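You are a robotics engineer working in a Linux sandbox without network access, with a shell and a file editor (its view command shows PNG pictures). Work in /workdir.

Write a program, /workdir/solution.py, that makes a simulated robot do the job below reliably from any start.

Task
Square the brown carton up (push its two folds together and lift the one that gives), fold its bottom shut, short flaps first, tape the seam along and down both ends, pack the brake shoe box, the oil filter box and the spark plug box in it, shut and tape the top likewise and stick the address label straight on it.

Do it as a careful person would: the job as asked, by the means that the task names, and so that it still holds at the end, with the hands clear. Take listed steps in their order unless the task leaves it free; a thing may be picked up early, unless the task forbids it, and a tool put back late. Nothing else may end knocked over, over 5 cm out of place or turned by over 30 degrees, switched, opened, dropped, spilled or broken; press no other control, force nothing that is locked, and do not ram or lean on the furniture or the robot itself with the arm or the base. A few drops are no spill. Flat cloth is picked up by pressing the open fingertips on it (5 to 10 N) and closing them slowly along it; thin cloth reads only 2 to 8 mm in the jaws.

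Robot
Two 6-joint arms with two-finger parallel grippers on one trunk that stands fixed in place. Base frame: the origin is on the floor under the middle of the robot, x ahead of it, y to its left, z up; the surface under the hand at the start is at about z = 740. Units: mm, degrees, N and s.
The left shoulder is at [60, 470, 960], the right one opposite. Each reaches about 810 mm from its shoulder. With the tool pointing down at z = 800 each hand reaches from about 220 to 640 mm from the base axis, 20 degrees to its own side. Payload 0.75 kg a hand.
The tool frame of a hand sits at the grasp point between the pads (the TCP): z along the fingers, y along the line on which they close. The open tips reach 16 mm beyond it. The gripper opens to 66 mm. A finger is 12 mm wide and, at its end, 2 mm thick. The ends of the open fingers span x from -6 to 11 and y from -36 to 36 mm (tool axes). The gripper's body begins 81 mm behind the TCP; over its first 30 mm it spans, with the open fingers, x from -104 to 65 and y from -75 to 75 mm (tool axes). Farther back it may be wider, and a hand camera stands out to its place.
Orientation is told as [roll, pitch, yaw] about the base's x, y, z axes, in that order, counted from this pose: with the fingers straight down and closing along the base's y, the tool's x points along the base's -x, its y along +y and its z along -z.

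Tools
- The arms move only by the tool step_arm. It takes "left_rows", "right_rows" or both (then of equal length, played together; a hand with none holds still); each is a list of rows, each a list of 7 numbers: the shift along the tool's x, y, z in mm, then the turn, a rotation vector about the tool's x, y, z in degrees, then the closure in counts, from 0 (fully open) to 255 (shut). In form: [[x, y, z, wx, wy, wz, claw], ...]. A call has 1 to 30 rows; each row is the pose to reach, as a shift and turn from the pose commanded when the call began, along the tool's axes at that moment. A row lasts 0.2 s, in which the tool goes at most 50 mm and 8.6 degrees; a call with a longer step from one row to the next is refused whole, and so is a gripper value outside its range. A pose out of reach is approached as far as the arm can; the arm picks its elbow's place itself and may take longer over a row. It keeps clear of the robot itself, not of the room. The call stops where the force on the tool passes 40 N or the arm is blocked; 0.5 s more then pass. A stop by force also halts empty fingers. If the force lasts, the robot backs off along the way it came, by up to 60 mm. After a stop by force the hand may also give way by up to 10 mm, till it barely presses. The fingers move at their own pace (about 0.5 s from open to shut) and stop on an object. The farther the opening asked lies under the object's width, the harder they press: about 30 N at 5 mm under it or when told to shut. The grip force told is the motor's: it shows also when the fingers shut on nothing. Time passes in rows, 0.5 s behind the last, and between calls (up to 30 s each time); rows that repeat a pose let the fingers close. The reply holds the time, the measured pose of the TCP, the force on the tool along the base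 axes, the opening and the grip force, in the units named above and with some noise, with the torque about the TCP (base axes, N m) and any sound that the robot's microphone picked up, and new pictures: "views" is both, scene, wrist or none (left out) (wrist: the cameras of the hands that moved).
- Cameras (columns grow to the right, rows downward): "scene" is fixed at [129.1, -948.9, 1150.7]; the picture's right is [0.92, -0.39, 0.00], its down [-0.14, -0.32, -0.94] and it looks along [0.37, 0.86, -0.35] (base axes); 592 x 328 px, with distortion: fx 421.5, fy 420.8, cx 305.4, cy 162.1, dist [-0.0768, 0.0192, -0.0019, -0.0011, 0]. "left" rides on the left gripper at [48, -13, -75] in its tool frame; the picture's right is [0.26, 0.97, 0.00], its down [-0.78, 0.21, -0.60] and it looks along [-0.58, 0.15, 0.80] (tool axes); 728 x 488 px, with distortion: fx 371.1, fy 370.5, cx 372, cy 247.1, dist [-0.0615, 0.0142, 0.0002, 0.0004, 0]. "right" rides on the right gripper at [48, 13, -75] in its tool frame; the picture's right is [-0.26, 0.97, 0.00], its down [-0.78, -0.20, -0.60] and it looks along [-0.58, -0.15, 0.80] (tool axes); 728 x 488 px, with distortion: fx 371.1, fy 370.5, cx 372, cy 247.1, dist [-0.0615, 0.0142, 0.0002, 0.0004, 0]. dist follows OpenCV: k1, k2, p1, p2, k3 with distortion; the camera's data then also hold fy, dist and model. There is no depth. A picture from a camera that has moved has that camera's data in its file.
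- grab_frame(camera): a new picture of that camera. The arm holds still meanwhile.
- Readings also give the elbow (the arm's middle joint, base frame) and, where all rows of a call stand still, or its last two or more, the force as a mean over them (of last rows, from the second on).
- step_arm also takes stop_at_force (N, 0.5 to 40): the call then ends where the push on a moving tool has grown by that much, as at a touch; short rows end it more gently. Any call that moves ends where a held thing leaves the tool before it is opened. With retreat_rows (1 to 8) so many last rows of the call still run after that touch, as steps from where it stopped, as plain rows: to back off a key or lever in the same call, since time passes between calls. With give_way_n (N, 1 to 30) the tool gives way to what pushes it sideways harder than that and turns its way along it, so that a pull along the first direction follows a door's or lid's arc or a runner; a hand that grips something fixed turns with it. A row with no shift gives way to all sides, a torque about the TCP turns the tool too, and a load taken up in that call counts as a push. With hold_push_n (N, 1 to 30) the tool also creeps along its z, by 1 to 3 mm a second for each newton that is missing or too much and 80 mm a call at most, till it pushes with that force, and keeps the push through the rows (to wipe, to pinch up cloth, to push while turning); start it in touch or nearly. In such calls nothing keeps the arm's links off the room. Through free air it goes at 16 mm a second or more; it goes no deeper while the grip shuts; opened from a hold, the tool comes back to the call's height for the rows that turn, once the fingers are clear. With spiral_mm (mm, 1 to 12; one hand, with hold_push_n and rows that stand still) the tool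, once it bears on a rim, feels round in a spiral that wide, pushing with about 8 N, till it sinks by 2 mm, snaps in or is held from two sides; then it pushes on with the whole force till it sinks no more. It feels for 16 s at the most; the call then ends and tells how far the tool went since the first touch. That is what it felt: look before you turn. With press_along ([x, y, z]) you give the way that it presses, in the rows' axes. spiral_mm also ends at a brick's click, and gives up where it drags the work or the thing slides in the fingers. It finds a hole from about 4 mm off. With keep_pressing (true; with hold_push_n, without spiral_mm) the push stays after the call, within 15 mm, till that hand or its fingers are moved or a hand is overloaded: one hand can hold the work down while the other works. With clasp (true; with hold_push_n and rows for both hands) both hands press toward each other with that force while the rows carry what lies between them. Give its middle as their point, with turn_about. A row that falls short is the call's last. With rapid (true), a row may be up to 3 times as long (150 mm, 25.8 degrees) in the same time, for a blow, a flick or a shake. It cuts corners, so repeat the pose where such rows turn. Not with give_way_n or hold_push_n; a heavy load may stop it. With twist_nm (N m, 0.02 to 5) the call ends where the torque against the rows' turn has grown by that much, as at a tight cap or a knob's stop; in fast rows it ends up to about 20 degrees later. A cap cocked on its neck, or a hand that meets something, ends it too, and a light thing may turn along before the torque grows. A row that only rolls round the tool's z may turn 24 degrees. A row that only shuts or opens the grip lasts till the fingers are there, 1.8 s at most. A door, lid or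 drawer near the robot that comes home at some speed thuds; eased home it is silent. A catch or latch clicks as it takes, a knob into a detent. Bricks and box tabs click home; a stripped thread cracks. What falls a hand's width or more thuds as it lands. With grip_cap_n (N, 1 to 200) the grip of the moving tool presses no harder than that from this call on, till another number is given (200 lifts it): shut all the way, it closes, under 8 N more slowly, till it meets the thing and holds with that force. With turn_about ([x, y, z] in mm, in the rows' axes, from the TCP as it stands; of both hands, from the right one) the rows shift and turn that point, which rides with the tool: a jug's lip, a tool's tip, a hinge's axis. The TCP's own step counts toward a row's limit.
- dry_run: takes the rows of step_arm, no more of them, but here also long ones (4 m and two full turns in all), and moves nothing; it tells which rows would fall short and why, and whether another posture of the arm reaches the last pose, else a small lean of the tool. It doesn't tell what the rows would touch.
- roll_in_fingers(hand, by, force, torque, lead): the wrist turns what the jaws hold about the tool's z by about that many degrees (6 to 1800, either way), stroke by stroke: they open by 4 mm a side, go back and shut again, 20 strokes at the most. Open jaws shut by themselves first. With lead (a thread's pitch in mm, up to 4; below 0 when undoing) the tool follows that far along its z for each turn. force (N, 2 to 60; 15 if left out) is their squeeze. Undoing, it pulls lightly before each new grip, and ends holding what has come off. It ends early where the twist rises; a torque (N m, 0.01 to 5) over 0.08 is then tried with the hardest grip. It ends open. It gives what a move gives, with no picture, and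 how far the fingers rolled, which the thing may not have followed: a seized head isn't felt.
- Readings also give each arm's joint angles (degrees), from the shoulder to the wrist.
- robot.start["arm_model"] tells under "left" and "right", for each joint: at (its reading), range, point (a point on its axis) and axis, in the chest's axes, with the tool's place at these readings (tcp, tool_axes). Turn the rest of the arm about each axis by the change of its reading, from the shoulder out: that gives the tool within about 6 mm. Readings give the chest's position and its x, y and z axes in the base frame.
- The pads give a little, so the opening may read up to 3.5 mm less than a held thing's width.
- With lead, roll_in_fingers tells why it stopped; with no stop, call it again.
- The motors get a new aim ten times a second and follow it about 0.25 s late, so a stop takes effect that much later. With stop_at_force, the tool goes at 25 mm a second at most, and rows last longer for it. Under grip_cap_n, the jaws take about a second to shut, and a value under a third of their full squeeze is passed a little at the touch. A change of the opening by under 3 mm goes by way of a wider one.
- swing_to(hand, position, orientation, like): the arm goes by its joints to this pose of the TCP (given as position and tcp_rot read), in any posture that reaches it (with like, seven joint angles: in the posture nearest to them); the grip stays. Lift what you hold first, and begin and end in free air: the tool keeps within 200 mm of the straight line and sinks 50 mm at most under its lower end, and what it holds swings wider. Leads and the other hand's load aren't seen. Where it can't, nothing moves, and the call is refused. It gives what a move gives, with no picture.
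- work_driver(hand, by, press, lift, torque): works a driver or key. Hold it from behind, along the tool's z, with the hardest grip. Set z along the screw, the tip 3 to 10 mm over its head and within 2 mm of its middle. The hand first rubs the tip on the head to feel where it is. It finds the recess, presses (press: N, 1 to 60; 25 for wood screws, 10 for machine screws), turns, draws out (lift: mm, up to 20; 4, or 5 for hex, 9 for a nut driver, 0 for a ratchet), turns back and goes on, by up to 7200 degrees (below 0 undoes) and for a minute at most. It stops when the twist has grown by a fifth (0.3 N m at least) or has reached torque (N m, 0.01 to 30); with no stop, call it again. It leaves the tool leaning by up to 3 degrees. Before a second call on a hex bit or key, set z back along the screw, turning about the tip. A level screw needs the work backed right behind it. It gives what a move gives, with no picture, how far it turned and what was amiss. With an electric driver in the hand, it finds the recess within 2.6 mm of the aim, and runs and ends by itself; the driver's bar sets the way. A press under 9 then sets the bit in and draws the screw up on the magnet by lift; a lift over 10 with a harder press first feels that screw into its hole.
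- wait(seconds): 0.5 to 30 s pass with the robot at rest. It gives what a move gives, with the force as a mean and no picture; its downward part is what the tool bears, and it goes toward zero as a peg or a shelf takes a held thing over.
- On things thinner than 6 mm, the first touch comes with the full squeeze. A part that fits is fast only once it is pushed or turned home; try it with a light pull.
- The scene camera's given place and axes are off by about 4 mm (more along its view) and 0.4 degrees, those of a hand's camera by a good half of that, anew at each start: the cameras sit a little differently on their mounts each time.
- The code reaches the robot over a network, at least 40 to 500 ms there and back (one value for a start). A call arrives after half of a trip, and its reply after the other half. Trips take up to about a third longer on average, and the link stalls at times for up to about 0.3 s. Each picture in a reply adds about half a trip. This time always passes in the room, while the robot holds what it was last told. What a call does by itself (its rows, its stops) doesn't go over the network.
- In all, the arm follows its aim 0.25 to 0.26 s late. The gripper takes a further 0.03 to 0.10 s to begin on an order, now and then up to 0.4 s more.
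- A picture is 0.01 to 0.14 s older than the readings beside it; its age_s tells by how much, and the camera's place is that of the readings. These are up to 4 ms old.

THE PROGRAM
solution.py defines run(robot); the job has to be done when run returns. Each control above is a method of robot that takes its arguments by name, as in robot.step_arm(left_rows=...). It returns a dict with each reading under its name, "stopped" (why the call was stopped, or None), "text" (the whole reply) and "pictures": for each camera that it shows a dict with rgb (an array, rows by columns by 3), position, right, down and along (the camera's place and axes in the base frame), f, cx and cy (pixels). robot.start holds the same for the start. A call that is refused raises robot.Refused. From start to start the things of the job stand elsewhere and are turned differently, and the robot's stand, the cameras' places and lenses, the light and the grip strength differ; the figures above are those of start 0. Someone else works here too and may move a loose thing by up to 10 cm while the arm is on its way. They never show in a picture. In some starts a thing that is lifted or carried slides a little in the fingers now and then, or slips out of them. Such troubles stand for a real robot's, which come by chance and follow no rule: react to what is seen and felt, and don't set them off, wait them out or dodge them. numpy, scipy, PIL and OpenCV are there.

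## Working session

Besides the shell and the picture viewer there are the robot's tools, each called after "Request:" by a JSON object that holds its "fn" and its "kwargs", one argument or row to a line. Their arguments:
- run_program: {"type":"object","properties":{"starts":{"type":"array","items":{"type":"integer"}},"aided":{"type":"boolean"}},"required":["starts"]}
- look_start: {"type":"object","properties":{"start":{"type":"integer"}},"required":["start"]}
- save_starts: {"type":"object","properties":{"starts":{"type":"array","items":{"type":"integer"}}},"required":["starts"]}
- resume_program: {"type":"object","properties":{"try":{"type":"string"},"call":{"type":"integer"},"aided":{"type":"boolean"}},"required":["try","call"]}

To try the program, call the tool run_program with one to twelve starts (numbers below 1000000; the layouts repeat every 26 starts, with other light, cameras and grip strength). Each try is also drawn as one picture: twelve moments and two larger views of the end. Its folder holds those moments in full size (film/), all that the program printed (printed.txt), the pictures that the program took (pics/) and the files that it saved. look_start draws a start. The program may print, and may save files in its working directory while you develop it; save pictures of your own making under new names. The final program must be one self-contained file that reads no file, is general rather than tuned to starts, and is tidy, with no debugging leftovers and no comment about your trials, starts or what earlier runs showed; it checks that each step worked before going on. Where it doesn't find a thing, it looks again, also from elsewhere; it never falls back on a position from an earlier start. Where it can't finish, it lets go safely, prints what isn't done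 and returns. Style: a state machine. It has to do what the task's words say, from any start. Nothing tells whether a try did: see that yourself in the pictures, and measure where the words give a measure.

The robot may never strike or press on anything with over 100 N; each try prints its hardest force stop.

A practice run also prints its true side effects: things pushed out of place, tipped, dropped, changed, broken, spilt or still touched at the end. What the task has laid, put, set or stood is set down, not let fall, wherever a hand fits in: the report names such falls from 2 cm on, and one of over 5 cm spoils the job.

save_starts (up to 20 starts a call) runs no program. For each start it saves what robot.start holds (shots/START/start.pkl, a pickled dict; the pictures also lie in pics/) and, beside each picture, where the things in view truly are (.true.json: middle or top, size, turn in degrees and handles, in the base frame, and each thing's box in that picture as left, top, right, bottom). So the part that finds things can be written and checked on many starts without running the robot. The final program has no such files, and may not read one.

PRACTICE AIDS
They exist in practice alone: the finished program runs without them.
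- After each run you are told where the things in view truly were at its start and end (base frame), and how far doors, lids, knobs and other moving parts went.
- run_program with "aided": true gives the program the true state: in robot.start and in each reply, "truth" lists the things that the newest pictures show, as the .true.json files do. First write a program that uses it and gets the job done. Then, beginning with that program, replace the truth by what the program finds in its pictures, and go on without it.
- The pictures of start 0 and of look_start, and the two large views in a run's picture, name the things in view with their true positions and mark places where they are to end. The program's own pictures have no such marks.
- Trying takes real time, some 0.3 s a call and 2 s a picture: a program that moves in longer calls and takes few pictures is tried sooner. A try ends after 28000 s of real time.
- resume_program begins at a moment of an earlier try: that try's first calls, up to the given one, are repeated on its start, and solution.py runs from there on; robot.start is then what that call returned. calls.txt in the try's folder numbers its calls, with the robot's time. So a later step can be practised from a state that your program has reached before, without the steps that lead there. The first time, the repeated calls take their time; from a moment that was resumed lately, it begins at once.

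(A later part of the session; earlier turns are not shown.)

```bash
cd /workdir; cat fin/geo.py fin/pln.py
```

```text
def block(T, xs, ys, zs):
    """A box given by its extents in the frame T: its centre's pose and half sizes."""
    lo, hi = np.array([xs, ys, zs], float).T
    return T @ pose((lo + hi) / 2), (hi - lo) / 2


HAND_PARTS = [((-38, 25), (-75, 75), (-104, -78)), ((25, 63), (-25, 25), (-97, -73)),
              ((-115, -38), (-25, 25), (-145, -98)), ((-35, 35), (-35, 35), (-230, -104))]
TIP = vec(3.5, 0, 15)
FINGER_ALONG, FINGER_THICK = [0, 15, 35, 55, 75, 93], [2, 7, 14, 24, 28, 28]


def balls(corners, T=np.eye(4)):
    """A box, given by two corners in the frame T, as balls (x, y, z, radius) that fill it and its corners."""
    lo, hi = corners
    r = (hi - lo).min() / 2
    axes = [np.linspace(a + r, b - r, 1 + math.ceil((b - a - 2 * r) / (1.5 * r))) for a, b in zip(lo, hi)]
    inside = [(*apply(T, p), r) for p in itertools.product(*axes)]
    return inside + [(*apply(T, p), 3) for p in itertools.product(*zip(lo + 3, hi - 3))]


@functools.lru_cache(200)
def hand_balls(width, skip):
    """The hand as balls, without the last `skip` mm of the fingertips."""
    found = [ball for part in HAND_PARTS for ball in balls(np.array(part, float).T)]
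    for along in (1, 7, 14, 22, 32, 44, 58, 75):
        if along > skip:
            r, s = np.interp(along, FINGER_ALONG, FINGER_THICK) / 2, along / 73
            found += [(x, side * (width / 2 + 0.087 * along + r), 15 - along, r) for side in (-1, 1)
                      for x in np.linspace(r - 1.5 - 26.5 * s, 8.5 + 21.5 * s - r, 2 if along < 20 else 3)]
    return np.array(found)


def hand_blocks(T, width):
    fingers = [((-14, 18), (-width / 2 - 14, width / 2 + 14), (-20, 15)),
               ((-28, 30), (-width / 2 - 28, width / 2 + 28), (-78, -20))]
    return [block(T, *part) for part in HAND_PARTS + fingers]


def link_blocks(shoulder, q):
    _, P, _ = chain(shoulder, q)
    return [block(pose(a, aim(b - a, cross(b - a, EZ + 0.01))), (-r, r), (-r, r), (-20, np.linalg.norm(b - a) + 20))
            for a, b, r in ((P[1], P[2], 42), (P[2], P[3], 36))]


def distances(points, blocks, within):
    """Distance of each point to the table or the nearest box, as far as it is under `within`."""
    flat = points.reshape(-1, 3)
    lo, hi = flat.min(0) - within, flat.max(0) + within
    least = np.minimum(flat[:, 2] - TABLE, within)
    for T, half in blocks:
        span = np.abs(T[:3, :3]) @ half
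        if (T[:3, 3] + span > lo).all() and (T[:3, 3] - span < hi).all():
            d = np.abs((flat - T[:3, 3]) @ T[:3, :3]) - half
            out = np.maximum(d, 0)
            deep = np.minimum(np.maximum(np.maximum(d[:, 0], d[:, 1]), d[:, 2]), 0)
            least = np.minimum(least, np.sqrt(np.einsum('ij,ij->i', out, out)) + deep)
    return least.reshape(points.shape[:-1])


LONG, WIDE, TALL, FLAP = 220.0, 150.0, 101.0, 76.0
LONG_SIDES, SHORT_SIDES = ('front', 'back'), ('left', 'right')
SIDES = LONG_SIDES + SHORT_SIDES
BOTTOM, TOP = -1, 1
ROBOT_STAND = block(np.eye(4), (-400, 175), (-700, 700), (700, 853))


class Carton:
    """The carton. Its frame lies in its middle: x along the long walls, y toward the top, z from front to back."""

    def __init__(self, T, shear=2.0, flaps=None):
        self.T, self.shear, self.walls = T, shear, {}
        self.flaps = {(side, end): 0.0 for side in SIDES for end in (BOTTOM, TOP)}
        self.flaps.update(flaps or {})

    def but(self, T=None, shear=None, flaps=None):
        return Carton(self.T if T is None else T, self.shear if shear is None else shear, {**self.flaps, **(flaps or {})})

    def wall(self, side):
        """Frame in the middle of a wall's card: y toward the top, z outward."""
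        if side not in self.walls:
            u = ry(-self.shear) @ EX
            at, out = (-WIDE / 2 * u, -EZ) if side in LONG_SIDES else (LONG / 2 * EX, cross(EY, u))
            sign = 1 if side in ('front', 'right') else -1
            self.walls[side] = self.T @ pose(sign * (at + 2 * out), aim(sign * out, EY))
        return self.walls[side]

    def flap(self, side, end, angle=None):
        """Frame on a flap's crease: y toward its free edge, z outward."""
        angle = self.flaps[side, end] if angle is None else angle
        crease = 50.8 if side in LONG_SIDES else 46.8
        return self.wall(side) @ pose((0, end * crease, 0), rz(90 - 90 * end) @ rx(-angle))

    def blocks(self, *without):
        """Its walls and flaps, leaving out the flaps named."""
        boxes = []
        for side in SIDES:
            half = LONG / 2 if side in LONG_SIDES else WIDE / 2
            boxes.append((self.wall(side), vec(half, TALL / 2, 1.5)))
            boxes += [(self.flap(side, end) @ pose(FLAP / 2 * EY), vec(half - 3, FLAP / 2, 1.5))
                      for end in (BOTTOM, TOP) if (side, end) not in without]
        return boxes

    def folded(self, sides, end, angle):
        return self.but(flaps={(side, end): angle for side in sides})

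    def facing(self, hand, sides=SIDES):
        """The one of these walls that looks most toward the hand's side."""
        return max(sides, key=lambda side: self.wall(side)[1, 2] * SHOULDER[hand][1, 3])

    def lowest(self):
        return min(T[2, 3] - np.abs(T[2, :3]) @ half for T, half in self.blocks())

    def over_table(self, gap=0.0):
        return self.but(T=pose((TABLE + gap - self.lowest()) * EZ) @ self.T)

    def moved(self, x, y, yaw):
        """The carton with its middle at (x, y) and its long walls heading `yaw`."""
        return self.but(T=pose((x, y, self.T[2, 3]), rz(yaw - self.yaw) @ self.T[:3, :3]))

    @property
    def yaw(self):
        return heading(self.T[:3, 0])


class Room:
    """What one arm has to keep clear of."""

    def __init__(self, arm, blocks, width, held=()):
        self.arm, self.blocks = arm, list(blocks) + [ROBOT_STAND]
        self.balls = np.array([*hand_balls(width, 0), *held])

    def gap(self, q):
        T, P, _ = chain(self.arm.shoulder, q)
        points = np.vstack([apply(T, self.balls[:, :3]), P[2] + np.linspace(0, 1, 9)[:, None] * (P[3] - P[2])])
        return (distances(points, self.blocks, 70) - np.append(self.balls[:, 3], [38] * 9)).min()

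    def way(self, start, goal, margin=18.0):
        """A clear path of joint angles, by two random trees that grow toward each other."""
        scale = vec(8, 8, 6, 3, 3.5, 1.5)
        ends = [(q, self.gap(q) - 2) for q in (start, goal)]

        def free(a, b):
            n = int(np.linalg.norm((b - a) * scale) / 14) + 1
            for k in np.argsort(np.arange(1, n + 1) * 0.618 % 1) + 1:
                q = a + (b - a) * k / n
                need = min([margin] + [gap + 0.12 * np.linalg.norm((q - end) * scale) for end, gap in ends])
                if slack(q - self.arm.offset) < 0.6 or self.gap(q) < need:
                    return False
            return True

        def tidy(path):
            for _ in range(25):
                if len(path) > 2:
                    i, j = sorted(rng.choice(len(path), 2, replace=False))
                    if j > i + 1 and free(path[i], path[j]):
                        path = path[:i + 1] + path[j:]
            return path

        rng = np.random.default_rng(0)
        if free(start, goal):
            return [goal]
        trees = [[(start, None)], [(goal, None)]]
        for k in range(900):
            grown, other = trees[k % 2], trees[1 - k % 2]
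            mix = start + rng.uniform(-0.1, 1.1) * (goal - start)
            aimed = mix + vec(0, -12, 0, 0, 0, 0) + rng.normal(0, 1, 6) * vec(12, 14, 16, 15, 15, 15) * (0.5 + k / 200)
            node = min(grown, key=lambda n: np.linalg.norm((n[0] - aimed) * scale))
            q = node[0] + (aimed - node[0]) * min(1, 110 / np.linalg.norm((aimed - node[0]) * scale))
            if not free(node[0], q):
                continue
            grown.append((q, node))
            near = min(other, key=lambda n: np.linalg.norm((n[0] - q) * scale))
            if free(q, near[0]):
                halves = [[], []]
                for half, n in zip(halves, (grown[-1], near)):
                    while n is not None:
                        half.append(n[0])
                        n = n[1]
                return tidy(halves[k % 2][::-1] + halves[1 - k % 2])[1:]
        return None


def turns(axis, degrees):
    """Rotations about one axis by many angles."""
    return Rot.from_rotvec(np.outer(degrees, axis), degrees=True).as_matrix()


def poses_at(at, R, point):
    """Tool poses with the axes R that put the tool's `point` at `at`."""
    T = np.tile(np.eye(4), (len(R), 1, 1))
    T[:, :3, :3], T[:, :3, 3] = R, at - np.einsum('nij,nj->ni', R, np.broadcast_to(point, (len(R), 3)))
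    return T


def all_axes():
    """Tool axes spread evenly over all that point level or down."""
    axes = []
    for tilt in range(0, 91, 10):
        for around in np.linspace(0, 360, 1 + int(32 * math.sin(math.radians(tilt))), endpoint=False):
            axes.append(rz(around) @ ry(tilt) @ rz(-around) @ DOWN @ turns(EZ, range(0, 360, 18)))
    return np.concatenate(axes)


AXES = all_axes()


def ik_all(shoulder, T):
    """Joint angles for many poses, in both postures of the wrist, with the index of each one's pose."""
    T = inv(shoulder) @ T
    w = T[:, :3, 3] - WRIST * T[:, :3, 2]
    r = np.hypot(w[:, 0], w[:, 1])
    c = np.clip((r * r + w[:, 2] ** 2 - UPPER ** 2 - FORE ** 2) / (2 * UPPER * FORE), -1, 1)
    bend = np.arccos(c)
    q1 = np.degrees(np.arctan2(w[:, 1], w[:, 0]))
    q2 = np.degrees(np.arctan2(r, w[:, 2]) - np.arctan2(FORE * np.sin(bend), UPPER + FORE * c)) - UPPER_BEND
    q3 = np.degrees(bend) + UPPER_BEND
    M = (turns(EZ, q1) @ turns(EY, q2 + q3)).transpose(0, 2, 1) @ T[:, :3, :3]
    q5 = np.degrees(np.arccos(np.clip(M[:, 2, 2], -1, 1)))
    q4, q6 = np.degrees(np.arctan2(M[:, 1, 2], M[:, 0, 2])), np.degrees(np.arctan2(M[:, 2, 1], -M[:, 2, 0]))
    q = np.vstack([np.column_stack([q1, q2, q3, q4, q5, q6]),
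                   np.column_stack([q1, q2, q3, wrap(q4 + 180), -q5, wrap(q6 + 180)])])
    return q, np.tile(np.arange(len(T)), 2)


class Key:
    """A moment of a move: the poses that would do, their costs, what must stay clear, and the push to have."""

    def __init__(self, poses, blocks, cost=0.0, width=0.0, touch=True, push=(0, 0, 0), held=()):
        self.poses, self.blocks, self.width, self.touch = np.reshape(poses, (-1, 4, 4)), list(blocks), width, touch
        self.cost, self.push, self.held = np.zeros(len(self.poses)) + cost, np.array(push, float), held

    def options(self, arm, more=(), most=200):
        """Joint angles, poses and costs of the choices that are in reach and clear, also of the boxes in `more`."""
        q, index = ik_all(arm.shoulder, self.poses)
        room = np.minimum(np.minimum(q - arm.offset - Q_LO, Q_HI - q + arm.offset).min(1), q[:, 2] - 22)
        cost = self.cost[index] + (np.maximum(14 - room, 0) / 5) ** 2 + (np.maximum(22 - np.abs(q[:, 4]), 0) / 7) ** 2
        keep = np.flatnonzero(room > 3.5)
        keep = keep[np.argsort(cost[keep])][:4 * most]
        q, T, cost = q[keep], self.poses[index[keep]], cost[keep]
        if not len(q):
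            return q, T, cost
        blocks = [*self.blocks, *more, ROBOT_STAND]
        shape = np.array([*hand_balls(self.width, 12 if self.touch else 0), *self.held])
        share = np.clip((15 - shape[:, 2]) / 60, 0.1, 1) if self.touch else 1
        world = shape[:, :3] @ T[:, :3, :3].transpose(0, 2, 1) + T[:, None, :3, 3]
        gap = ((distances(world, blocks, 56) - shape[:, 3]) / share).min(1)
        elbow = apply(arm.shoulder, turns(EZ, q[:, 0]) @ turns(EY, q[:, 1]) @ vec(60, 0, 300))
        wrist = T[:, :3, 3] - WRIST * T[:, :3, 2]
        forearm = elbow[:, None] + np.linspace(0.3, 1, 8)[:, None] * (wrist - elbow)[:, None]
        gap = np.minimum(gap, distances(forearm, blocks, 60).min(1) - 38)
        cost = cost + (np.maximum(20 - gap, 0) / 5) ** 2
        keep = np.flatnonzero(gap > 2)
        keep = keep[np.argsort(cost[keep])][:2 * most]
        return q[keep], T[keep], cost[keep]


def pointing(at, blocks, toward, spread=60.0, **more):
    """The shut fingertips at a point, the hand pointing roughly `toward`."""
    off = np.degrees(np.arccos(np.clip(AXES[:, :, 2] @ unit(toward), -1, 1)))
    near = off < spread
    return Key(poses_at(at, AXES[near], TIP - EZ), blocks, 2 * (off[near] / spread) ** 2, **more)


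class Run:
    """One hand's way through its keys: a pose, joint angles and a push for each."""

    def __init__(self, keys, poses, q, cost):
        self.poses, self.q, self.cost = poses, q, cost
        self.pushes, self.widths = [key.push for key in keys], [key.width for key in keys]


def choose(arm, keys, start=None, beside=None):
    """The cheapest smooth run through the keys, clear of the other hand's run; None if there is none."""
    layers, before, total = [], None if start is None else start[None], np.zeros(1)
    for i, key in enumerate(keys):
        at = min(i, len(beside.poses) - 1) if beside else 0
        q, T, cost = key.options(arm, hand_blocks(beside.poses[at], beside.widths[at]) if beside else ())
        if not len(q):
            return None
        if before is None:
            total, came = cost + np.abs(q - arm.q) @ vec(0, 0, 0, 1, 1, 1) / 200, None
        else:
            step = np.abs(q[:, None] - before[None])
            ways = total + (step[..., 3:] ** 2).sum(-1) / 400 + np.where(step.max(-1) > 60, np.inf, 0)
            total, came = cost + ways.min(1), ways.argmin(1)
        layers.append((q, T, came))
        before = q
    k, poses, angles = int(total.argmin()), [], []
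    for q, T, came in layers[::-1]:
        poses.insert(0, T[k])
        angles.insert(0, q[k])
        k = None if came is None else came[k]
    between = [blend(A, B, s) for A, B in zip(poses, poses[1:]) for s in (0.25, 0.5, 0.75, 1)]
    if np.isfinite(total.min()) and arm.reaches(between, angles[0]):
        return Run(keys, poses, angles, float(total.min()))
    return None


def cost_of(plan):
    return sum(run.cost for run in plan.values()) if plan else math.inf
```

```bash
cd /workdir; cat fin/mot.py fin/vis.py
```

```text
# Servo model, per joint: sag (degrees per N m of weight), friction at rest and its growth with the load.
SAG = vec(0, 0.154, 0.11, 0.6, 0.4, 0)
STICK = vec(0.24, 0.15, 0.10, 0.30, 0.12, 0.42)
STICK_LOAD = vec(0, 0.07, 0.085, 0.1, 0.06, 0.5)
FLEX = vec(0, 0.02, -0.16, 0, 0, 0)
GIVE = vec(0.78, 0.2, 0.17, 0.6, 0.4, 2.0)
PARK = vec(0, -20, 115, 0, 80, 0)
OPEN, SHUT = 66.0, 0.0
NO_PUSH = np.zeros(3)


class Trouble(Exception):
    """A step did not work."""


class NoWay(Trouble):
    """An arm cannot get to a pose."""


class Stopped(Trouble):
    """The robot ended a move early."""


def other(hand):
    return HANDS[hand == 'left']


class Arm:
    """One arm: turns true tool poses into commands, allowing for its mount, joint offsets, sag and friction."""

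    def __init__(self, hand, reading):
        self.hand, self.shoulder, self.offset = hand, SHOULDER[hand], np.zeros(6)
        self.empty()
        self.take(reading)
        self.opening, self.adrift = self.width, True
        self.adopt()

    def empty(self):
        """No load (mass, centre), nothing held (name, boxes in tool axes); pushes act at the fingertips."""
        self.load, self.holds, self.held, self.point = (0.0, np.zeros(3)), None, [], TIP

    def take(self, reading):
        self.read = read_pose(self.hand, reading)
        q = ik(SHOULDER[self.hand], self.read, joints(self.hand, reading))
        self.q_read = joints(self.hand, reading) if q is None else q
        self.width = reading[self.hand + '_gripper_width']

    def adopt(self):
        """Takes the pose that the arm is in as its goal."""
        self.sent, self.q, self.goal = self.read.copy(), self.bent() + self.offset, self.actual
        self.way, self.bias, self.press = np.zeros(6), np.zeros(6), NO_PUSH

    def weight(self, q):
        T, P, A = chain(self.shoulder, q)
        tau = np.zeros(6)
        for mass, at, n in ((0.8, (P[1] + P[2]) / 2, 2), (0.75, (P[2] + P[3]) / 2, 3),
                            (1.0, apply(T, (0, 0, -120)), 6), (self.load[0], apply(T, self.load[1]), 6)):
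            d = at - P[:n]
            tau[:n] += 0.00981 * mass * (A[:n, 1] * d[:, 0] - A[:n, 0] * d[:, 1])
        return tau

    def bent(self):
        return self.q_read + FLEX * self.weight(self.q_read)

    @property
    def actual(self):
        return fk(self.shoulder, self.bent() + self.offset)

    def lag(self):
        """Where the pushing point is, seen from where it should be."""
        return apply(self.actual, self.point) - apply(self.goal, self.point)

    def blocks(self):
        held = [(self.goal @ T, half) for T, half in self.held]
        return hand_blocks(self.goal, self.width) + link_blocks(self.shoulder, self.q) + held

    def step(self, q, way, press=NO_PUSH):
        """A moment of a move, with the pose to command for it."""
        tau, (T, P, A) = self.weight(q), chain(self.shoulder, q)
        aimed = q - self.offset - (FLEX + SAG) * tau + way * (STICK + STICK_LOAD * np.abs(tau)) + self.bias
        if press.any():
            aimed += GIVE * (A * np.cross(apply(T, self.point) - P, press)).sum(1) / 1000
        aimed = np.clip(aimed, np.maximum(Q_LO + 0.1, (-180, -180, 17, -180, -180, -180)), Q_HI - 0.1)
        return T, q, way, press, fk(SHOULDER[self.hand], aimed)

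    def reaches(self, poses, q):
        for T in poses:
            q = ik(self.shoulder, T, q)
            if q is None or slack(q - self.offset) < 1.5:
                return False
        return True


class Body:
    """Both arms. `heard` gathers the sounds that the robot picks up."""

    def __init__(self, robot):
        self.robot, self.heard = robot, []
        self.arm = {h: Arm(h, robot.start) for h in HANDS}

    def call(self, name, **arguments):
        try:
            reply = getattr(self.robot, name)(**arguments)
        except self.robot.Refused as why:
            raise NoWay(f'{name} was refused: {why}')
        if 'left_position' in reply:
            for arm in self.arm.values():
                arm.take(reply)
        self.heard += [line for line in reply['text'].splitlines() if line.startswith('heard')]
        return reply

    def hears(self, sound):
        """Whether the sound came since this was last asked."""
        heard, self.heard = self.heard, []
        return any(sound in line for line in heard)

    def move(self, poses=None, press=None, widths=None, speed=8.0, turn=4.0, hold=0):
        """Plays tool poses, the hands in step; `press` holds the push to have at each pose, or at the last."""
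        plan = {h: np.reshape(p, (-1, 4, 4)) for h, p in (poses or {}).items()}
        for h in {**(widths or {}), **(press or {})}:
            plan.setdefault(h, self.arm[h].goal[None])
            self.arm[h].opening = (widths or {}).get(h, self.arm[h].opening)
        count, keys = max(len(p) for p in plan.values()), {}
        for h, p in plan.items():
            arm = self.arm[h]
            push = np.reshape((press or {}).get(h, arm.press), (-1, 3))
            push = push if len(push) == count else np.linspace(arm.press, push[-1], count + 1)[1:]
            keys[h] = [(arm.goal, arm.press)] + [(p[min(i, len(p) - 1)], push[i]) for i in range(count)]
        rows = {h: [] for h in plan}
        for i in range(count):
            gaps = [(*apart(k[i][0], k[i + 1][0]), np.linalg.norm(k[i + 1][1] - k[i][1])) for k in keys.values()]
            n = max(1, math.ceil((np.array(gaps) / (speed, turn, 2.0)).max() - 1e-6))
            for h, k in keys.items():
                (A, a), (B, b) = k[i], k[i + 1]
                rows[h] += [(blend(A, B, s), a + s * (b - a)) for s in np.arange(1, n + 1) / n]
        steps = {h: [] for h in plan}
        for h in plan:
            arm = self.arm[h]
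            q, way, turning = arm.q, arm.way, arm.q
            for T, push in rows[h] + rows[h][-1:] * hold:
                q = ik(arm.shoulder, T, q)
                if q is None or slack(q - arm.offset) < min(0.5, slack(arm.q - arm.offset) - 0.5):
                    raise NoWay(f'the {h} arm does not reach {np.round(T[:3, 3])}')
                moved = np.abs(q - turning) > 0.06
                way, turning = np.where(moved, np.sign(q - turning), way), np.where(moved, q, turning)
                steps[h].append(arm.step(q, way, push))
        self.send(steps)

    def play(self, plan, first, last, **how):
        """Plays the keys from `first` to `last` of each hand's run."""
        self.move({h: run.poses[first:last + 1] for h, run in plan.items()},
                  {h: run.pushes[first:last + 1] for h, run in plan.items()}, **how)

    def send(self, steps):
        spread, before = {h: [] for h in steps}, {h: self.arm[h].sent for h in steps}
        for row in zip(*steps.values()):
            n = max(1, math.ceil((np.array([apart(before[h], s[4]) for h, s in zip(steps, row)]) / (49.0, 8.4)).max()))
            for h, s in zip(steps, row):
                spread[h] += [s[:4] + (blend(before[h], s[4], (k + 1) / n),) for k in range(n)]
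                before[h] = s[4]
        total = len(next(iter(spread.values())))
        size = math.ceil(total / math.ceil(total / 30))
        for first in range(0, total, size):
            rows = {}
            for h, s in spread.items():
                local = [inv(self.arm[h].sent) @ step[4] for step in s[first:first + size]]
                claw = min(255, max(0, round(255 * (1 - self.arm[h].opening / OPEN))))
                rows[h + '_rows'] = [[*map(float, D[:3, 3]), *map(float, logm(D[:3, :3])), claw] for D in local]
            stopped = self.call('step_arm', **rows)['stopped']
            for h, s in spread.items():
                arm = self.arm[h]
                arm.goal, arm.q, arm.way, arm.press, arm.sent = s[first:first + size][-1]
                if stopped:
                    arm.adopt()
                    arm.adrift = True
            if stopped:
                raise Stopped(stopped)

    def grip(self, hand, width):
        self.move(widths={hand: width}, hold=3)
        return self.arm[hand].width

    def travel(self, hand, q, blocks, width=None):
        """Goes through free air to these joint angles, round the obstacles and the other arm."""
        arm = self.arm[hand]
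        width = arm.opening if width is None else width
        held = [ball for T, half in arm.held for ball in balls((-half, half), T)]
        blocks = [*blocks, *self.arm[other(hand)].blocks()]
        if Room(arm, blocks, arm.width if held else width, held).gap(q) < 1:
            raise NoWay(f'something is where the {hand} hand has to go')
        passing = arm.opening if held else min(width, arm.opening)
        path = Room(arm, blocks, arm.width if held else passing, held).way(arm.q, q)
        if path is None:
            raise NoWay(f'the {hand} arm finds no clear way')
        arm.bias, arm.opening, steps, before = np.zeros(6), passing, [], arm.q
        for p in path:
            n = 1 + int(np.max(np.abs(p - before) / (3.5, 3.5, 4.5, 6, 6, 7)) * (1.6 if held else 1))
            way = np.where(np.abs(p - before) > 0.06, np.sign(p - before), arm.way)
            steps += [arm.step(before + s * (p - before), way) for s in np.arange(1, n + 1) / n]
            before = p
        self.send({hand: steps})
        if width > passing:
            self.grip(hand, width)
        if arm.adrift:
            self.anchor(arm)

    def anchor(self, arm):
        """Rows are relative, so after a stop the command is tied to a known pose again."""
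        like = np.insert((arm.q - arm.offset) * SIGN[arm.hand], 2, 0)
        with contextlib.suppress(NoWay):
            arm.adrift = bool(self.call('swing_to', hand=arm.hand, position=arm.sent[:3, 3].tolist(),
                                        orientation=to_rpy(arm.sent[:3, :3]).tolist(), like=like.tolist())['stopped'])

    def settle(self, *hands, within=1.2):
        """Takes out what is left of the error in free air."""
        for _ in range(3):
            steps = {}
            for arm in (self.arm[h] for h in hands):
                off, turned = apart(arm.actual, arm.goal)
                if off > within or turned > within * 0.7:
                    error = arm.q - arm.bent() - arm.offset
                    big = np.abs(error) > 0.05
                    arm.bias = arm.bias + np.where(big & ((np.sign(error) == arm.way) | (np.abs(error) > 0.4)), error, 0)
                    steps[arm.hand] = [arm.step(arm.q, np.where(big, np.sign(error), arm.way), arm.press)]
            if not steps:
                return
            self.send(steps)

class View:
    """A picture with its lens and the camera's pose (columns: right, down, along)."""

    def __init__(self, camera, pic):
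        self.camera, self.keen = camera, 0.4 if camera == 'scene' else 1.0
        self.rgb = np.ascontiguousarray(pic['rgb'])
        self.h, self.w = self.rgb.shape[:2]
        self.K = np.array([[pic['f'], 0, pic['cx']], [0, pic.get('fy', pic['f']), pic['cy']], [0, 0, 1.0]])
        self.dist = np.array(pic.get('dist', np.zeros(5)), float)
        u, _, vt = np.linalg.svd(np.column_stack([pic['right'], pic['down'], pic['along']]))
        self.T = self.told = pose(pic['position'], u @ vt)

    def project(self, P, T=None):
        T = self.T if T is None else T
        c = (np.asarray(P, float) - T[:3, 3]) @ T[:3, :3]
        z = np.maximum(c[..., 2], 1e-3)
        x, y = c[..., 0] / z, c[..., 1] / z
        r2 = np.minimum(x * x + y * y, 2.5)
        k1, k2, p1, p2, k3 = self.dist
        s = 1 + r2 * (k1 + r2 * (k2 + r2 * k3))
        xc, yc = np.clip(x, -2, 2), np.clip(y, -2, 2)
        u = x * s + 2 * p1 * xc * yc + p2 * (r2 + 2 * xc * xc)
        v = y * s + p1 * (r2 + 2 * yc * yc) + 2 * p2 * xc * yc
        return np.stack([self.K[0, 0] * u + self.K[0, 2], self.K[1, 1] * v + self.K[1, 2]], -1)

    def shows(self, px):
        return sample(self.free, px[None])[0] > 0.9 if len(px) else np.zeros(0, bool)


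CAMERA = {hand: pose((47.6, -12.5 * side, -75), aim((-0.5766, 0.1524 * side, 0.8027), (-0.7759, 0.2057 * side, -0.5964)))
          for hand, side in zip(HANDS, (1, -1))}
```

```bash
cd /workdir; cat fin/per.py fin/cal.py fin/obj.py
```

```text
def ramp(x, a, b):
    return np.clip((x - a) / (b - a), 0, 1)


class Colours(dict):
    """How much each pixel of a picture looks like each material, judged against the table's grey."""

    HUES = {'card': (58, 17, 0.16), 'tape': (59, 13, 0.5), 'red': (4, 24, 0.22), 'yellow': (85, 11, 0.32), 'green': (152, 24, 0.16)}

    def __init__(self, rgb, grey=None):
        self.smooth = cv2.GaussianBlur(rgb.astype(np.float32), (0, 0), 0.9)
        log = np.log(self.smooth + 6)
        a, b = log[..., 0] - log[..., 1], log[..., 1] - log[..., 2]
        light = self.smooth.max(-1)
        table = (light > 90) & (light < 225) & (np.abs(a - 0.06) < 0.1) & (np.abs(b - 0.1) < 0.12)
        self.share = table.mean()
        self.grey = np.median([a[table], b[table]], axis=1) if self.share > 0.01 else vec(0.07, 0.11)
        self.light = light / (np.percentile(light[table], 60) if self.share > 0.01 else 160)
        grey = self.grey if grey is None else grey
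        self.strength, self.hue = cv2.cartToPolar(a - float(grey[0]), b - float(grey[1]), angleInDegrees=True)

    def __missing__(self, name):
        if '+' in name:
            image = np.max([self[part] for part in name.split('+')], 0)
        elif name == 'white':
            image = ramp(self.light, 1.1, 1.25) * ramp(self.strength, 0.2, 0.12)
        elif name == 'paper':
            image = ramp(self.light, 0.6, 0.8) * ramp(self.strength, 0.27, 0.17)
        elif name == 'dark':
            image = ramp(self.light, 0.68, 0.52) * ramp(self.strength, 0.42, 0.32)
        else:
            hue, spread, least = self.HUES[name]
            image = (ramp(np.abs(wrap(self.hue - hue)), spread + 5, spread - 2) * ramp(self.light, 0.14, 0.24)
                     * ramp(self.strength, 0.75 * least, 1.25 * least))
        self[name] = image.astype(np.float32)
        return self[name]


def sample(image, px):
    """The image's values at pixels given as an array of rows by columns by 2."""
    px = px.astype(np.float32)
    return cv2.remap(image, px[..., 0], px[..., 1], cv2.INTER_LINEAR)


class Prism:
    """A convex solid: an outline (anticlockwise) raised between two heights."""

    def __init__(self, outline, low, high):
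        a = np.array(outline, float)
        k, side = len(a), np.roll(a, -1, 0) - a
        out = np.column_stack([side[:, 1], -side[:, 0], np.zeros(k)]) / np.linalg.norm(side, axis=1)[:, None]
        self.normals, self.levels = np.vstack([out, -EZ, EZ]), np.append((out[:, :2] * a).sum(1), [-low, high])
        bottom, top, i = np.insert(a, 2, low, 1), np.insert(a, 2, high, 1), np.arange(k)
        self.starts, self.ends = np.vstack([bottom, top, bottom]), np.vstack([np.roll(bottom, -1, 0), np.roll(top, -1, 0), top])
        self.faces = np.column_stack([np.tile(i, 3), np.concatenate([0 * i + k, 0 * i + k + 1, (i - 1) % k])])

    def entry(self, T, eye, rays):
        """How far along each ray it is met; infinite where it is missed."""
        height = self.levels - self.normals @ apply(inv(T), eye)
        rate = rays @ T[:3, :3] @ self.normals.T + 1e-12
        at = height / rate
        first, last = np.where(rate < 0, at, 0).max(1), np.where(rate > 0, at, np.inf).min(1)
        return np.where(first < last, first, np.inf)

    def rim(self, eye, spacing):
        """Points on its outline as seen from the eye, and the outward direction at each."""
        facing = self.normals @ eye > self.levels
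        edge = np.flatnonzero(facing[self.faces].sum(1) == 1)
        along = self.ends[edge] - self.starts[edge]
        count = np.floor(np.linalg.norm(along, axis=1) / spacing + edge * 0.618 % 1).astype(int)
        which = np.repeat(np.arange(len(edge)), count)
        share = (np.arange(count.sum()) - np.repeat(np.cumsum(count) - count, count) + 0.5) / count[which]
        points = self.starts[edge][which] + share[:, None] * along[which]
        out = np.cross(points - eye, along[which])
        out *= np.sign((out * self.normals[self.faces[edge][which]].sum(1)).sum(1))[:, None]
        return points, out / (np.linalg.norm(out, axis=1)[:, None] + 1e-9)


@functools.lru_cache(400)
def brick(x, y, z):
    return Prism([(-x, -y), (x, -y), (x, y), (-x, y)], -z, z)


def drum(x, y, radius, low, high):
    return Prism([(x + radius * math.cos(a), y + radius * math.sin(a)) for a in np.linspace(0, 2 * math.pi, 32, endpoint=False)], low, high)


def solids(blocks, colour=None):
    return [(T, brick(*half), colour) for T, half in blocks]


def outline(view, shape, around, spacing):
    """The visible outline of a shape: each point's solid, its place on that, and place and outward way in the room."""
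    eye = view.T[:3, 3]
    spacing = max(spacing, 3 * np.linalg.norm(shape[0][0][:3, 3] - eye) / view.K[0, 0])
    rims = [solid.rim(apply(inv(T), eye), spacing) if colour else (np.zeros((0, 3)),) * 2 for T, solid, colour in shape]
    part = np.repeat(np.arange(len(shape)), [len(r[0]) for r in rims])
    local = np.vstack([r[0] for r in rims])
    world = np.vstack([apply(s[0], r[0]) for s, r in zip(shape, rims)])
    out = np.vstack([r[1] @ s[0][:3, :3].T for s, r in zip(shape, rims)])
    depth = (world - eye) @ view.T[:3, 2]
    keep = (depth > 30) & (world[:, 2] > TABLE - 2)
    pixel = depth[:, None] / view.K[0, 0]
    colours = np.array([str(s[2]) for s in shape])[part]
    for T, solid, colour in shape:
        for gap in (1.5, 4.5):
            met = solid.entry(T, eye, world + gap * pixel * out - eye)
            keep &= (met > 1) & ((colours != colour) & bool(colour) | np.isinf(met))
    part, local, world, out, pixel = part[keep], local[keep], world[keep], out[keep], pixel[keep]
    keep = np.ones(len(part), bool)
    for T, solid, _ in around + view.robot:
        keep &= solid.entry(T, eye, world + 2 * pixel * out - eye) > 1
    return part[keep], local[keep], world[keep], (out * pixel)[keep]


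class Match:
    """Where a picture shows the outline of a shape, looked for within `reach` pixels of where it is expected."""

    def __init__(self, view, shape, around, reach, spacing):
        part, local, world, out = outline(view, shape, around, spacing)
        px = view.project(world)
        keep = view.shows(px)
        part, local, px, world, out = part[keep], local[keep], px[keep], world[keep], out[keep]
        self.view, self.expected, self.part = view, len(px), part
        if not len(px):
            return
        way = view.project(world + out) - px
        along = view.project(world + np.cross(out, unit_rows(world - view.T[:3, 3]))) - px
        normal = unit_rows(along[:, ::-1] * (1, -1))
        normal *= np.sign((normal * way).sum(1))[:, None]
        steps = np.arange(-reach - 4, reach + 5)
        line = px[:, None] + steps[None, :, None] * normal[:, None]
        like = np.zeros(line.shape[:2])
        for colour in {shape[i][2] for i in part}:
            mine = np.array([shape[i][2] == colour for i in part])
            like[mine] = sample(view.colours[colour], line[mine])
        rgb, free = sample(view.colours.smooth, line), sample(view.free, line)
        slope = np.linalg.norm(rgb[:, 2:] - rgb[:, :-2], axis=-1)
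        drop = (like[:, :-8] + like[:, 1:-7] + like[:, 2:-6] - like[:, 6:-2] - like[:, 7:-1] - like[:, 8:]) / 3
        peak = (slope[:, 3:-3] >= slope[:, 2:-4]) & (slope[:, 3:-3] > slope[:, 4:-2]) & (slope[:, 3:-3] > 9)
        good = peak & (drop > 0.35) & (free[:, :-8] * free[:, 4:-4] * free[:, 8:] > 0.9)
        score = good * drop ** 2 * np.sqrt(slope[:, 3:-3]) / (1 + (steps[4:-4] / reach) ** 2)
        found = np.flatnonzero(score.max(1) > 0)
        best = score[found].argmax(1)
        a, b, c = (slope[found, best + k] for k in (2, 3, 4))
        shift = steps[best + 4] + (a - c) / (2 * (a - 2 * b + c))
        self.part, self.local, self.normal = part[found], local[found], normal[found]
        self.px = px[found] + shift[:, None] * self.normal

    def misses(self, frames, camera=None):
        """How many pixels the picture's outline lies outside the shape's, given the frames of its solids."""
        F = frames[self.part]
        world = np.einsum('nij,nj->ni', F[:, :3, :3], self.local) + F[:, :3, 3]
        return ((self.px - self.view.project(world, camera)) * self.normal).sum(1)


def unit_rows(a):
    return a / (np.linalg.norm(a, axis=-1, keepdims=True) + 1e-9)


def frames_of(shape):
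    return np.array([s[0] for s in shape])


def descend(misses, x, doubt, scale, rounds=2, extra=None):
    """Robust Gauss-Newton steps; `doubt` is how far each unknown is expected to lie from zero."""
    for _ in range(rounds):
        r = misses(x)
        J = np.column_stack([(misses(x + 0.01 * e) - r) / 0.01 for e in np.eye(len(x))])
        weight = 0.3 / (scale ** 2 + r ** 2)
        H = J.T @ (J * weight[:, None]) + np.diag(1 / doubt ** 2)
        x = x - np.linalg.solve(H, J.T @ (r * weight) + x / doubt ** 2)
    return x, np.sqrt(np.diag(np.linalg.inv(H)))


class Fit:
    """A shape, made by `build` from a few numbers, fitted to its outline in the pictures; `place` moves the cameras."""

    def __init__(self, views, build, doubt, around=(), reaches=(14, 8, 5, 3), spacing=5.0, start=None, place=None):
        self.x, self.error = np.zeros(len(doubt)) if start is None else start, np.array(doubt, float)
        self.support, self.count, self.expected = 0.0, 0, 0
        for reach in reaches:
            shape = build(self.x)
            tried = [Match(view, shape, list(around), max(3, round(reach * view.keen)), spacing) for view in views]
            matches, self.expected = [m for m in tried if len(m.part)], sum(m.expected for m in tried)
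            if not matches:
                return

            def misses(x):
                frames = frames_of(build(x))
                return np.concatenate([m.misses(frames, place(m.view, x) if place else None) for m in matches])

            self.x, self.error = descend(misses, self.x, np.array(doubt, float), max(1.0, reach / 4))
            for view in views if place else ():
                view.T = place(view, self.x)
        self.count = int((np.abs(misses(self.x)) < 2.5).sum())
        self.support = self.count / self.expected


def shifted(T, x):
    """A pose moved over the table by x[0], x[1] and turned by x[2] degrees."""
    return pose(T[:3, 3] + (x[0], x[1], 0), rz(x[2]) @ T[:3, :3])


def hunt(views, build, radius, turns_tried, around=(), step=8.0):
    """The shift and turn at which a shape's outline agrees best with the colours in the pictures."""
    axis = np.arange(-(radius // step), radius // step + 1) * step
    shifts = np.array([(x, y, 0) for x in axis for y in axis if math.hypot(x, y) <= radius + step / 2])
    best = (-np.inf, np.zeros(3))
    for turn in turns_tried:
        shape, score = build(vec(0, 0, turn)), np.zeros(len(shifts))
        for view in views:
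            part, _, world, out = outline(view, shape, list(around), 2 * step)
            for colour in {shape[i][2] for i in part}:
                mine = np.array([shape[i][2] == colour for i in part])
                inner, outer = (view.project(world[mine] + side * step * unit_rows(out[mine]) + shifts[:, None]) for side in (-0.8, 0.8))
                like, free = view.colours[colour], view.free
                score += ((sample(like, inner) - sample(like, outer)) * sample(free, outer)).sum(1)
        if score.max() > best[0]:
            best = (score.max(), vec(*shifts[score.argmax(), :2], turn))
    return best[1]


def thickest(views, colour, level, size, barred=()):
    """The place (x, y) on a level where the pictures show most of a colour within a square of that size."""
    grid = np.stack(np.meshgrid(np.arange(100, 900, 4.0), np.arange(-850, 650, 4.0), [level], indexing='ij'), -1)[:, :, 0]
    seen, total = 1.0, 0.0
    for view in views:
        px, ray = view.project(grid), unit_rows(grid - view.T[:3, 3])
        weight = sample(view.free, px) * (ray @ view.T[:3, 2] > 0.3) * ray[..., 2] ** 2
        seen, total = seen + 3 * weight, total + weight * sample(view.colours[colour], px)
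    share = cv2.blur(total / seen, (round(size / 4),) * 2)
    for point, radius in barred:
        share[np.linalg.norm(grid[..., :2] - point[:2], axis=-1) < radius] = 0
    return grid.reshape(-1, 3)[share.argmax(), :2]


# The edges of the open fingertips as the left hand's camera sees them, in tool axes; the right hand's are mirrored.
TIP_EDGES = np.array([[(17.4, -38.9, -13.9), (7.4, -33.7, 19.9), (-0.1, -32.8, 17.0), (-7.5, -34.6, -3.4)],
                      [(16.4, 37.0, -10.6), (8.9, 32.7, 15.1), (-0.9, 32.8, 14.9), (-8.9, 34.8, -7.3)]])


def camera_shift(hand, views):
    """How far a hand's camera sits from its nominal place, judged by where it sees the open fingertips."""
    image = np.log(np.max([view.colours.light for view in views], 0) + 0.05)
    corners, view, shift = TIP_EDGES * (1, 1 if hand == 'left' else -1, 1), views[0], np.zeros(3)
    starts, ends = corners[:, :-1].reshape(-1, 3), corners[:, 1:].reshape(-1, 3)
    points = starts + np.linspace(0.25, 0.75, 7)[:, None, None] * (ends - starts)
    for reach in (18, 10, 5, 4):
        T = pose(shift) @ CAMERA[hand]
        px, steps = view.project(points, T), np.arange(-reach, reach + 1)
        normal = unit_rows((px[-1] - px[0])[:, ::-1] * (1, -1))
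        line = px[:, :, None] + steps[:, None] * normal[:, None]
        slope = np.abs(np.gradient(sample(image, line.reshape(-1, len(steps), 2)), axis=1)) ** 4
        seen = px + (slope @ steps / slope.sum(1)).reshape(7, -1, 1) * normal
        shift, _ = descend(lambda x: ((seen - view.project(points, pose(x) @ CAMERA[hand])) * normal).sum(-1).ravel(),
                           shift, vec(5, 5, 5), reach / 4)
    return shift


class Thing:
    """Something that stands on a level: its frame, the solids that show in pictures and the boxes that it fills."""

    def __init__(self, T, looks, fills):
        self.T, self.looks, self.fills = T, looks, fills

    def at(self, T):
        thing = copy.copy(self)
        thing.T = T
        return thing

    def shape(self):
        return [(self.T @ T, solid, colour) for T, solid, colour in self.looks]

    def blocks(self):
        return [(self.T @ T, half) for T, half in self.fills]


def part(xs, ys, zs):
    return block(np.eye(4), xs, ys, zs)


class Box(Thing):
    def __init__(self, colour, length, width, height):
        x, y = (-length / 2, length / 2), (-width / 2, width / 2)
        looks = solids([part(x, y, (height * 0.6, height))], colour + '+white') + solids([part(x, y, (0, height * 0.6))])
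        super().__init__(np.eye(4), looks, [part(x, y, (0, height))])
        self.colour, self.size = colour, vec(length, width, height)

    def tumbled(self):
        """The box as it lies on its two largest faces."""
        a, b, c = sorted(self.size, reverse=True)
        return [Box(self.colour, a, b, c), Box(self.colour, a, c, b)]


BOXES = {'brake shoe box': Box('red', 116, 54, 34), 'oil filter box': Box('green', 50, 50, 40),
         'spark plug box': Box('yellow', 86, 24, 24)}

# The tape gun lies on its side: x toward its nose, z up. It runs along -y when its nose is down.
ROLLER, HANDLE_MIDDLE = vec(141, -51, 29), vec(-88, -16, 30)
ROUNDED = [(7 * np.sign(math.cos(a)) + 4 * math.cos(a), 12 * np.sign(math.sin(a)) + 4 * math.sin(a))
           for a in np.radians([90 * k + d for k in range(4) for d in (2, 30, 60, 88)])]
GUN = Thing(np.eye(4),
            [(np.eye(4), drum(36.5, 9.4, 54, 5, 53), 'tape'), (np.eye(4), drum(36.5, 9.4, 35.4, 5, 54.7), 'red'),
             (np.eye(4), Prism([(82, 32), (126, -45), (127, -44), (83, 33)], 5, 53), 'tape'),
             (pose(HANDLE_MIDDLE, aim(EX, EZ)), Prism(ROUNDED, -64.5, 64.5), 'red'),
             *solids([part((120, 156), (-64, -18), (4, 54)), part((-60, 120), (-48, 0), (0, 4))])],
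            [part((-153, -22), (-27, -5), (14, 46)), part((-22, 94), (-46, 64), (0, 58)), part((94, 154), (-63, -15), (0, 54))])


def gun_in_hand(hold):
    """The gun's frame in tool axes. `hold`: where the handle is gripped (along, across, up), its hang and its play."""
    along, across, up, hang, play = hold
    return inv(pose((along, HANDLE_MIDDLE[1] + across + 0.3 * play, up), rz(-play) @ ry(-hang) @ DOWN))


# The label lies on its feeder and juts out toward -y.
LABEL_LENGTH, LABEL_WIDTH, LABEL = 114.0, 76.0, pose((0, -27, 75), rz(90))
FEEDER = Thing(np.eye(4), solids([part((-38, 38), (-84, 30), (74.5, 75))], 'paper') + solids([part((-59, 59), (-54, 58), (40, 74))], 'dark'),
               [part((-60, 60), (-60, 60), (0, 75))])
STUCK_LABEL = Thing(np.eye(4), solids([part((-57, 57), (-38, 38), (0, 0.5))], 'paper'), [])

# The leaflet leans away from its lower edge, which runs along y.
LEAFLET = Thing(np.eye(4), [], [block(pose(0 * EX, ry(30)), (-5, 100), (-320, 320), (-10, 310))])
FLAT = Thing(np.eye(4), solids(Carton(pose(6.1 * EZ)).blocks(), 'card'), [])
```

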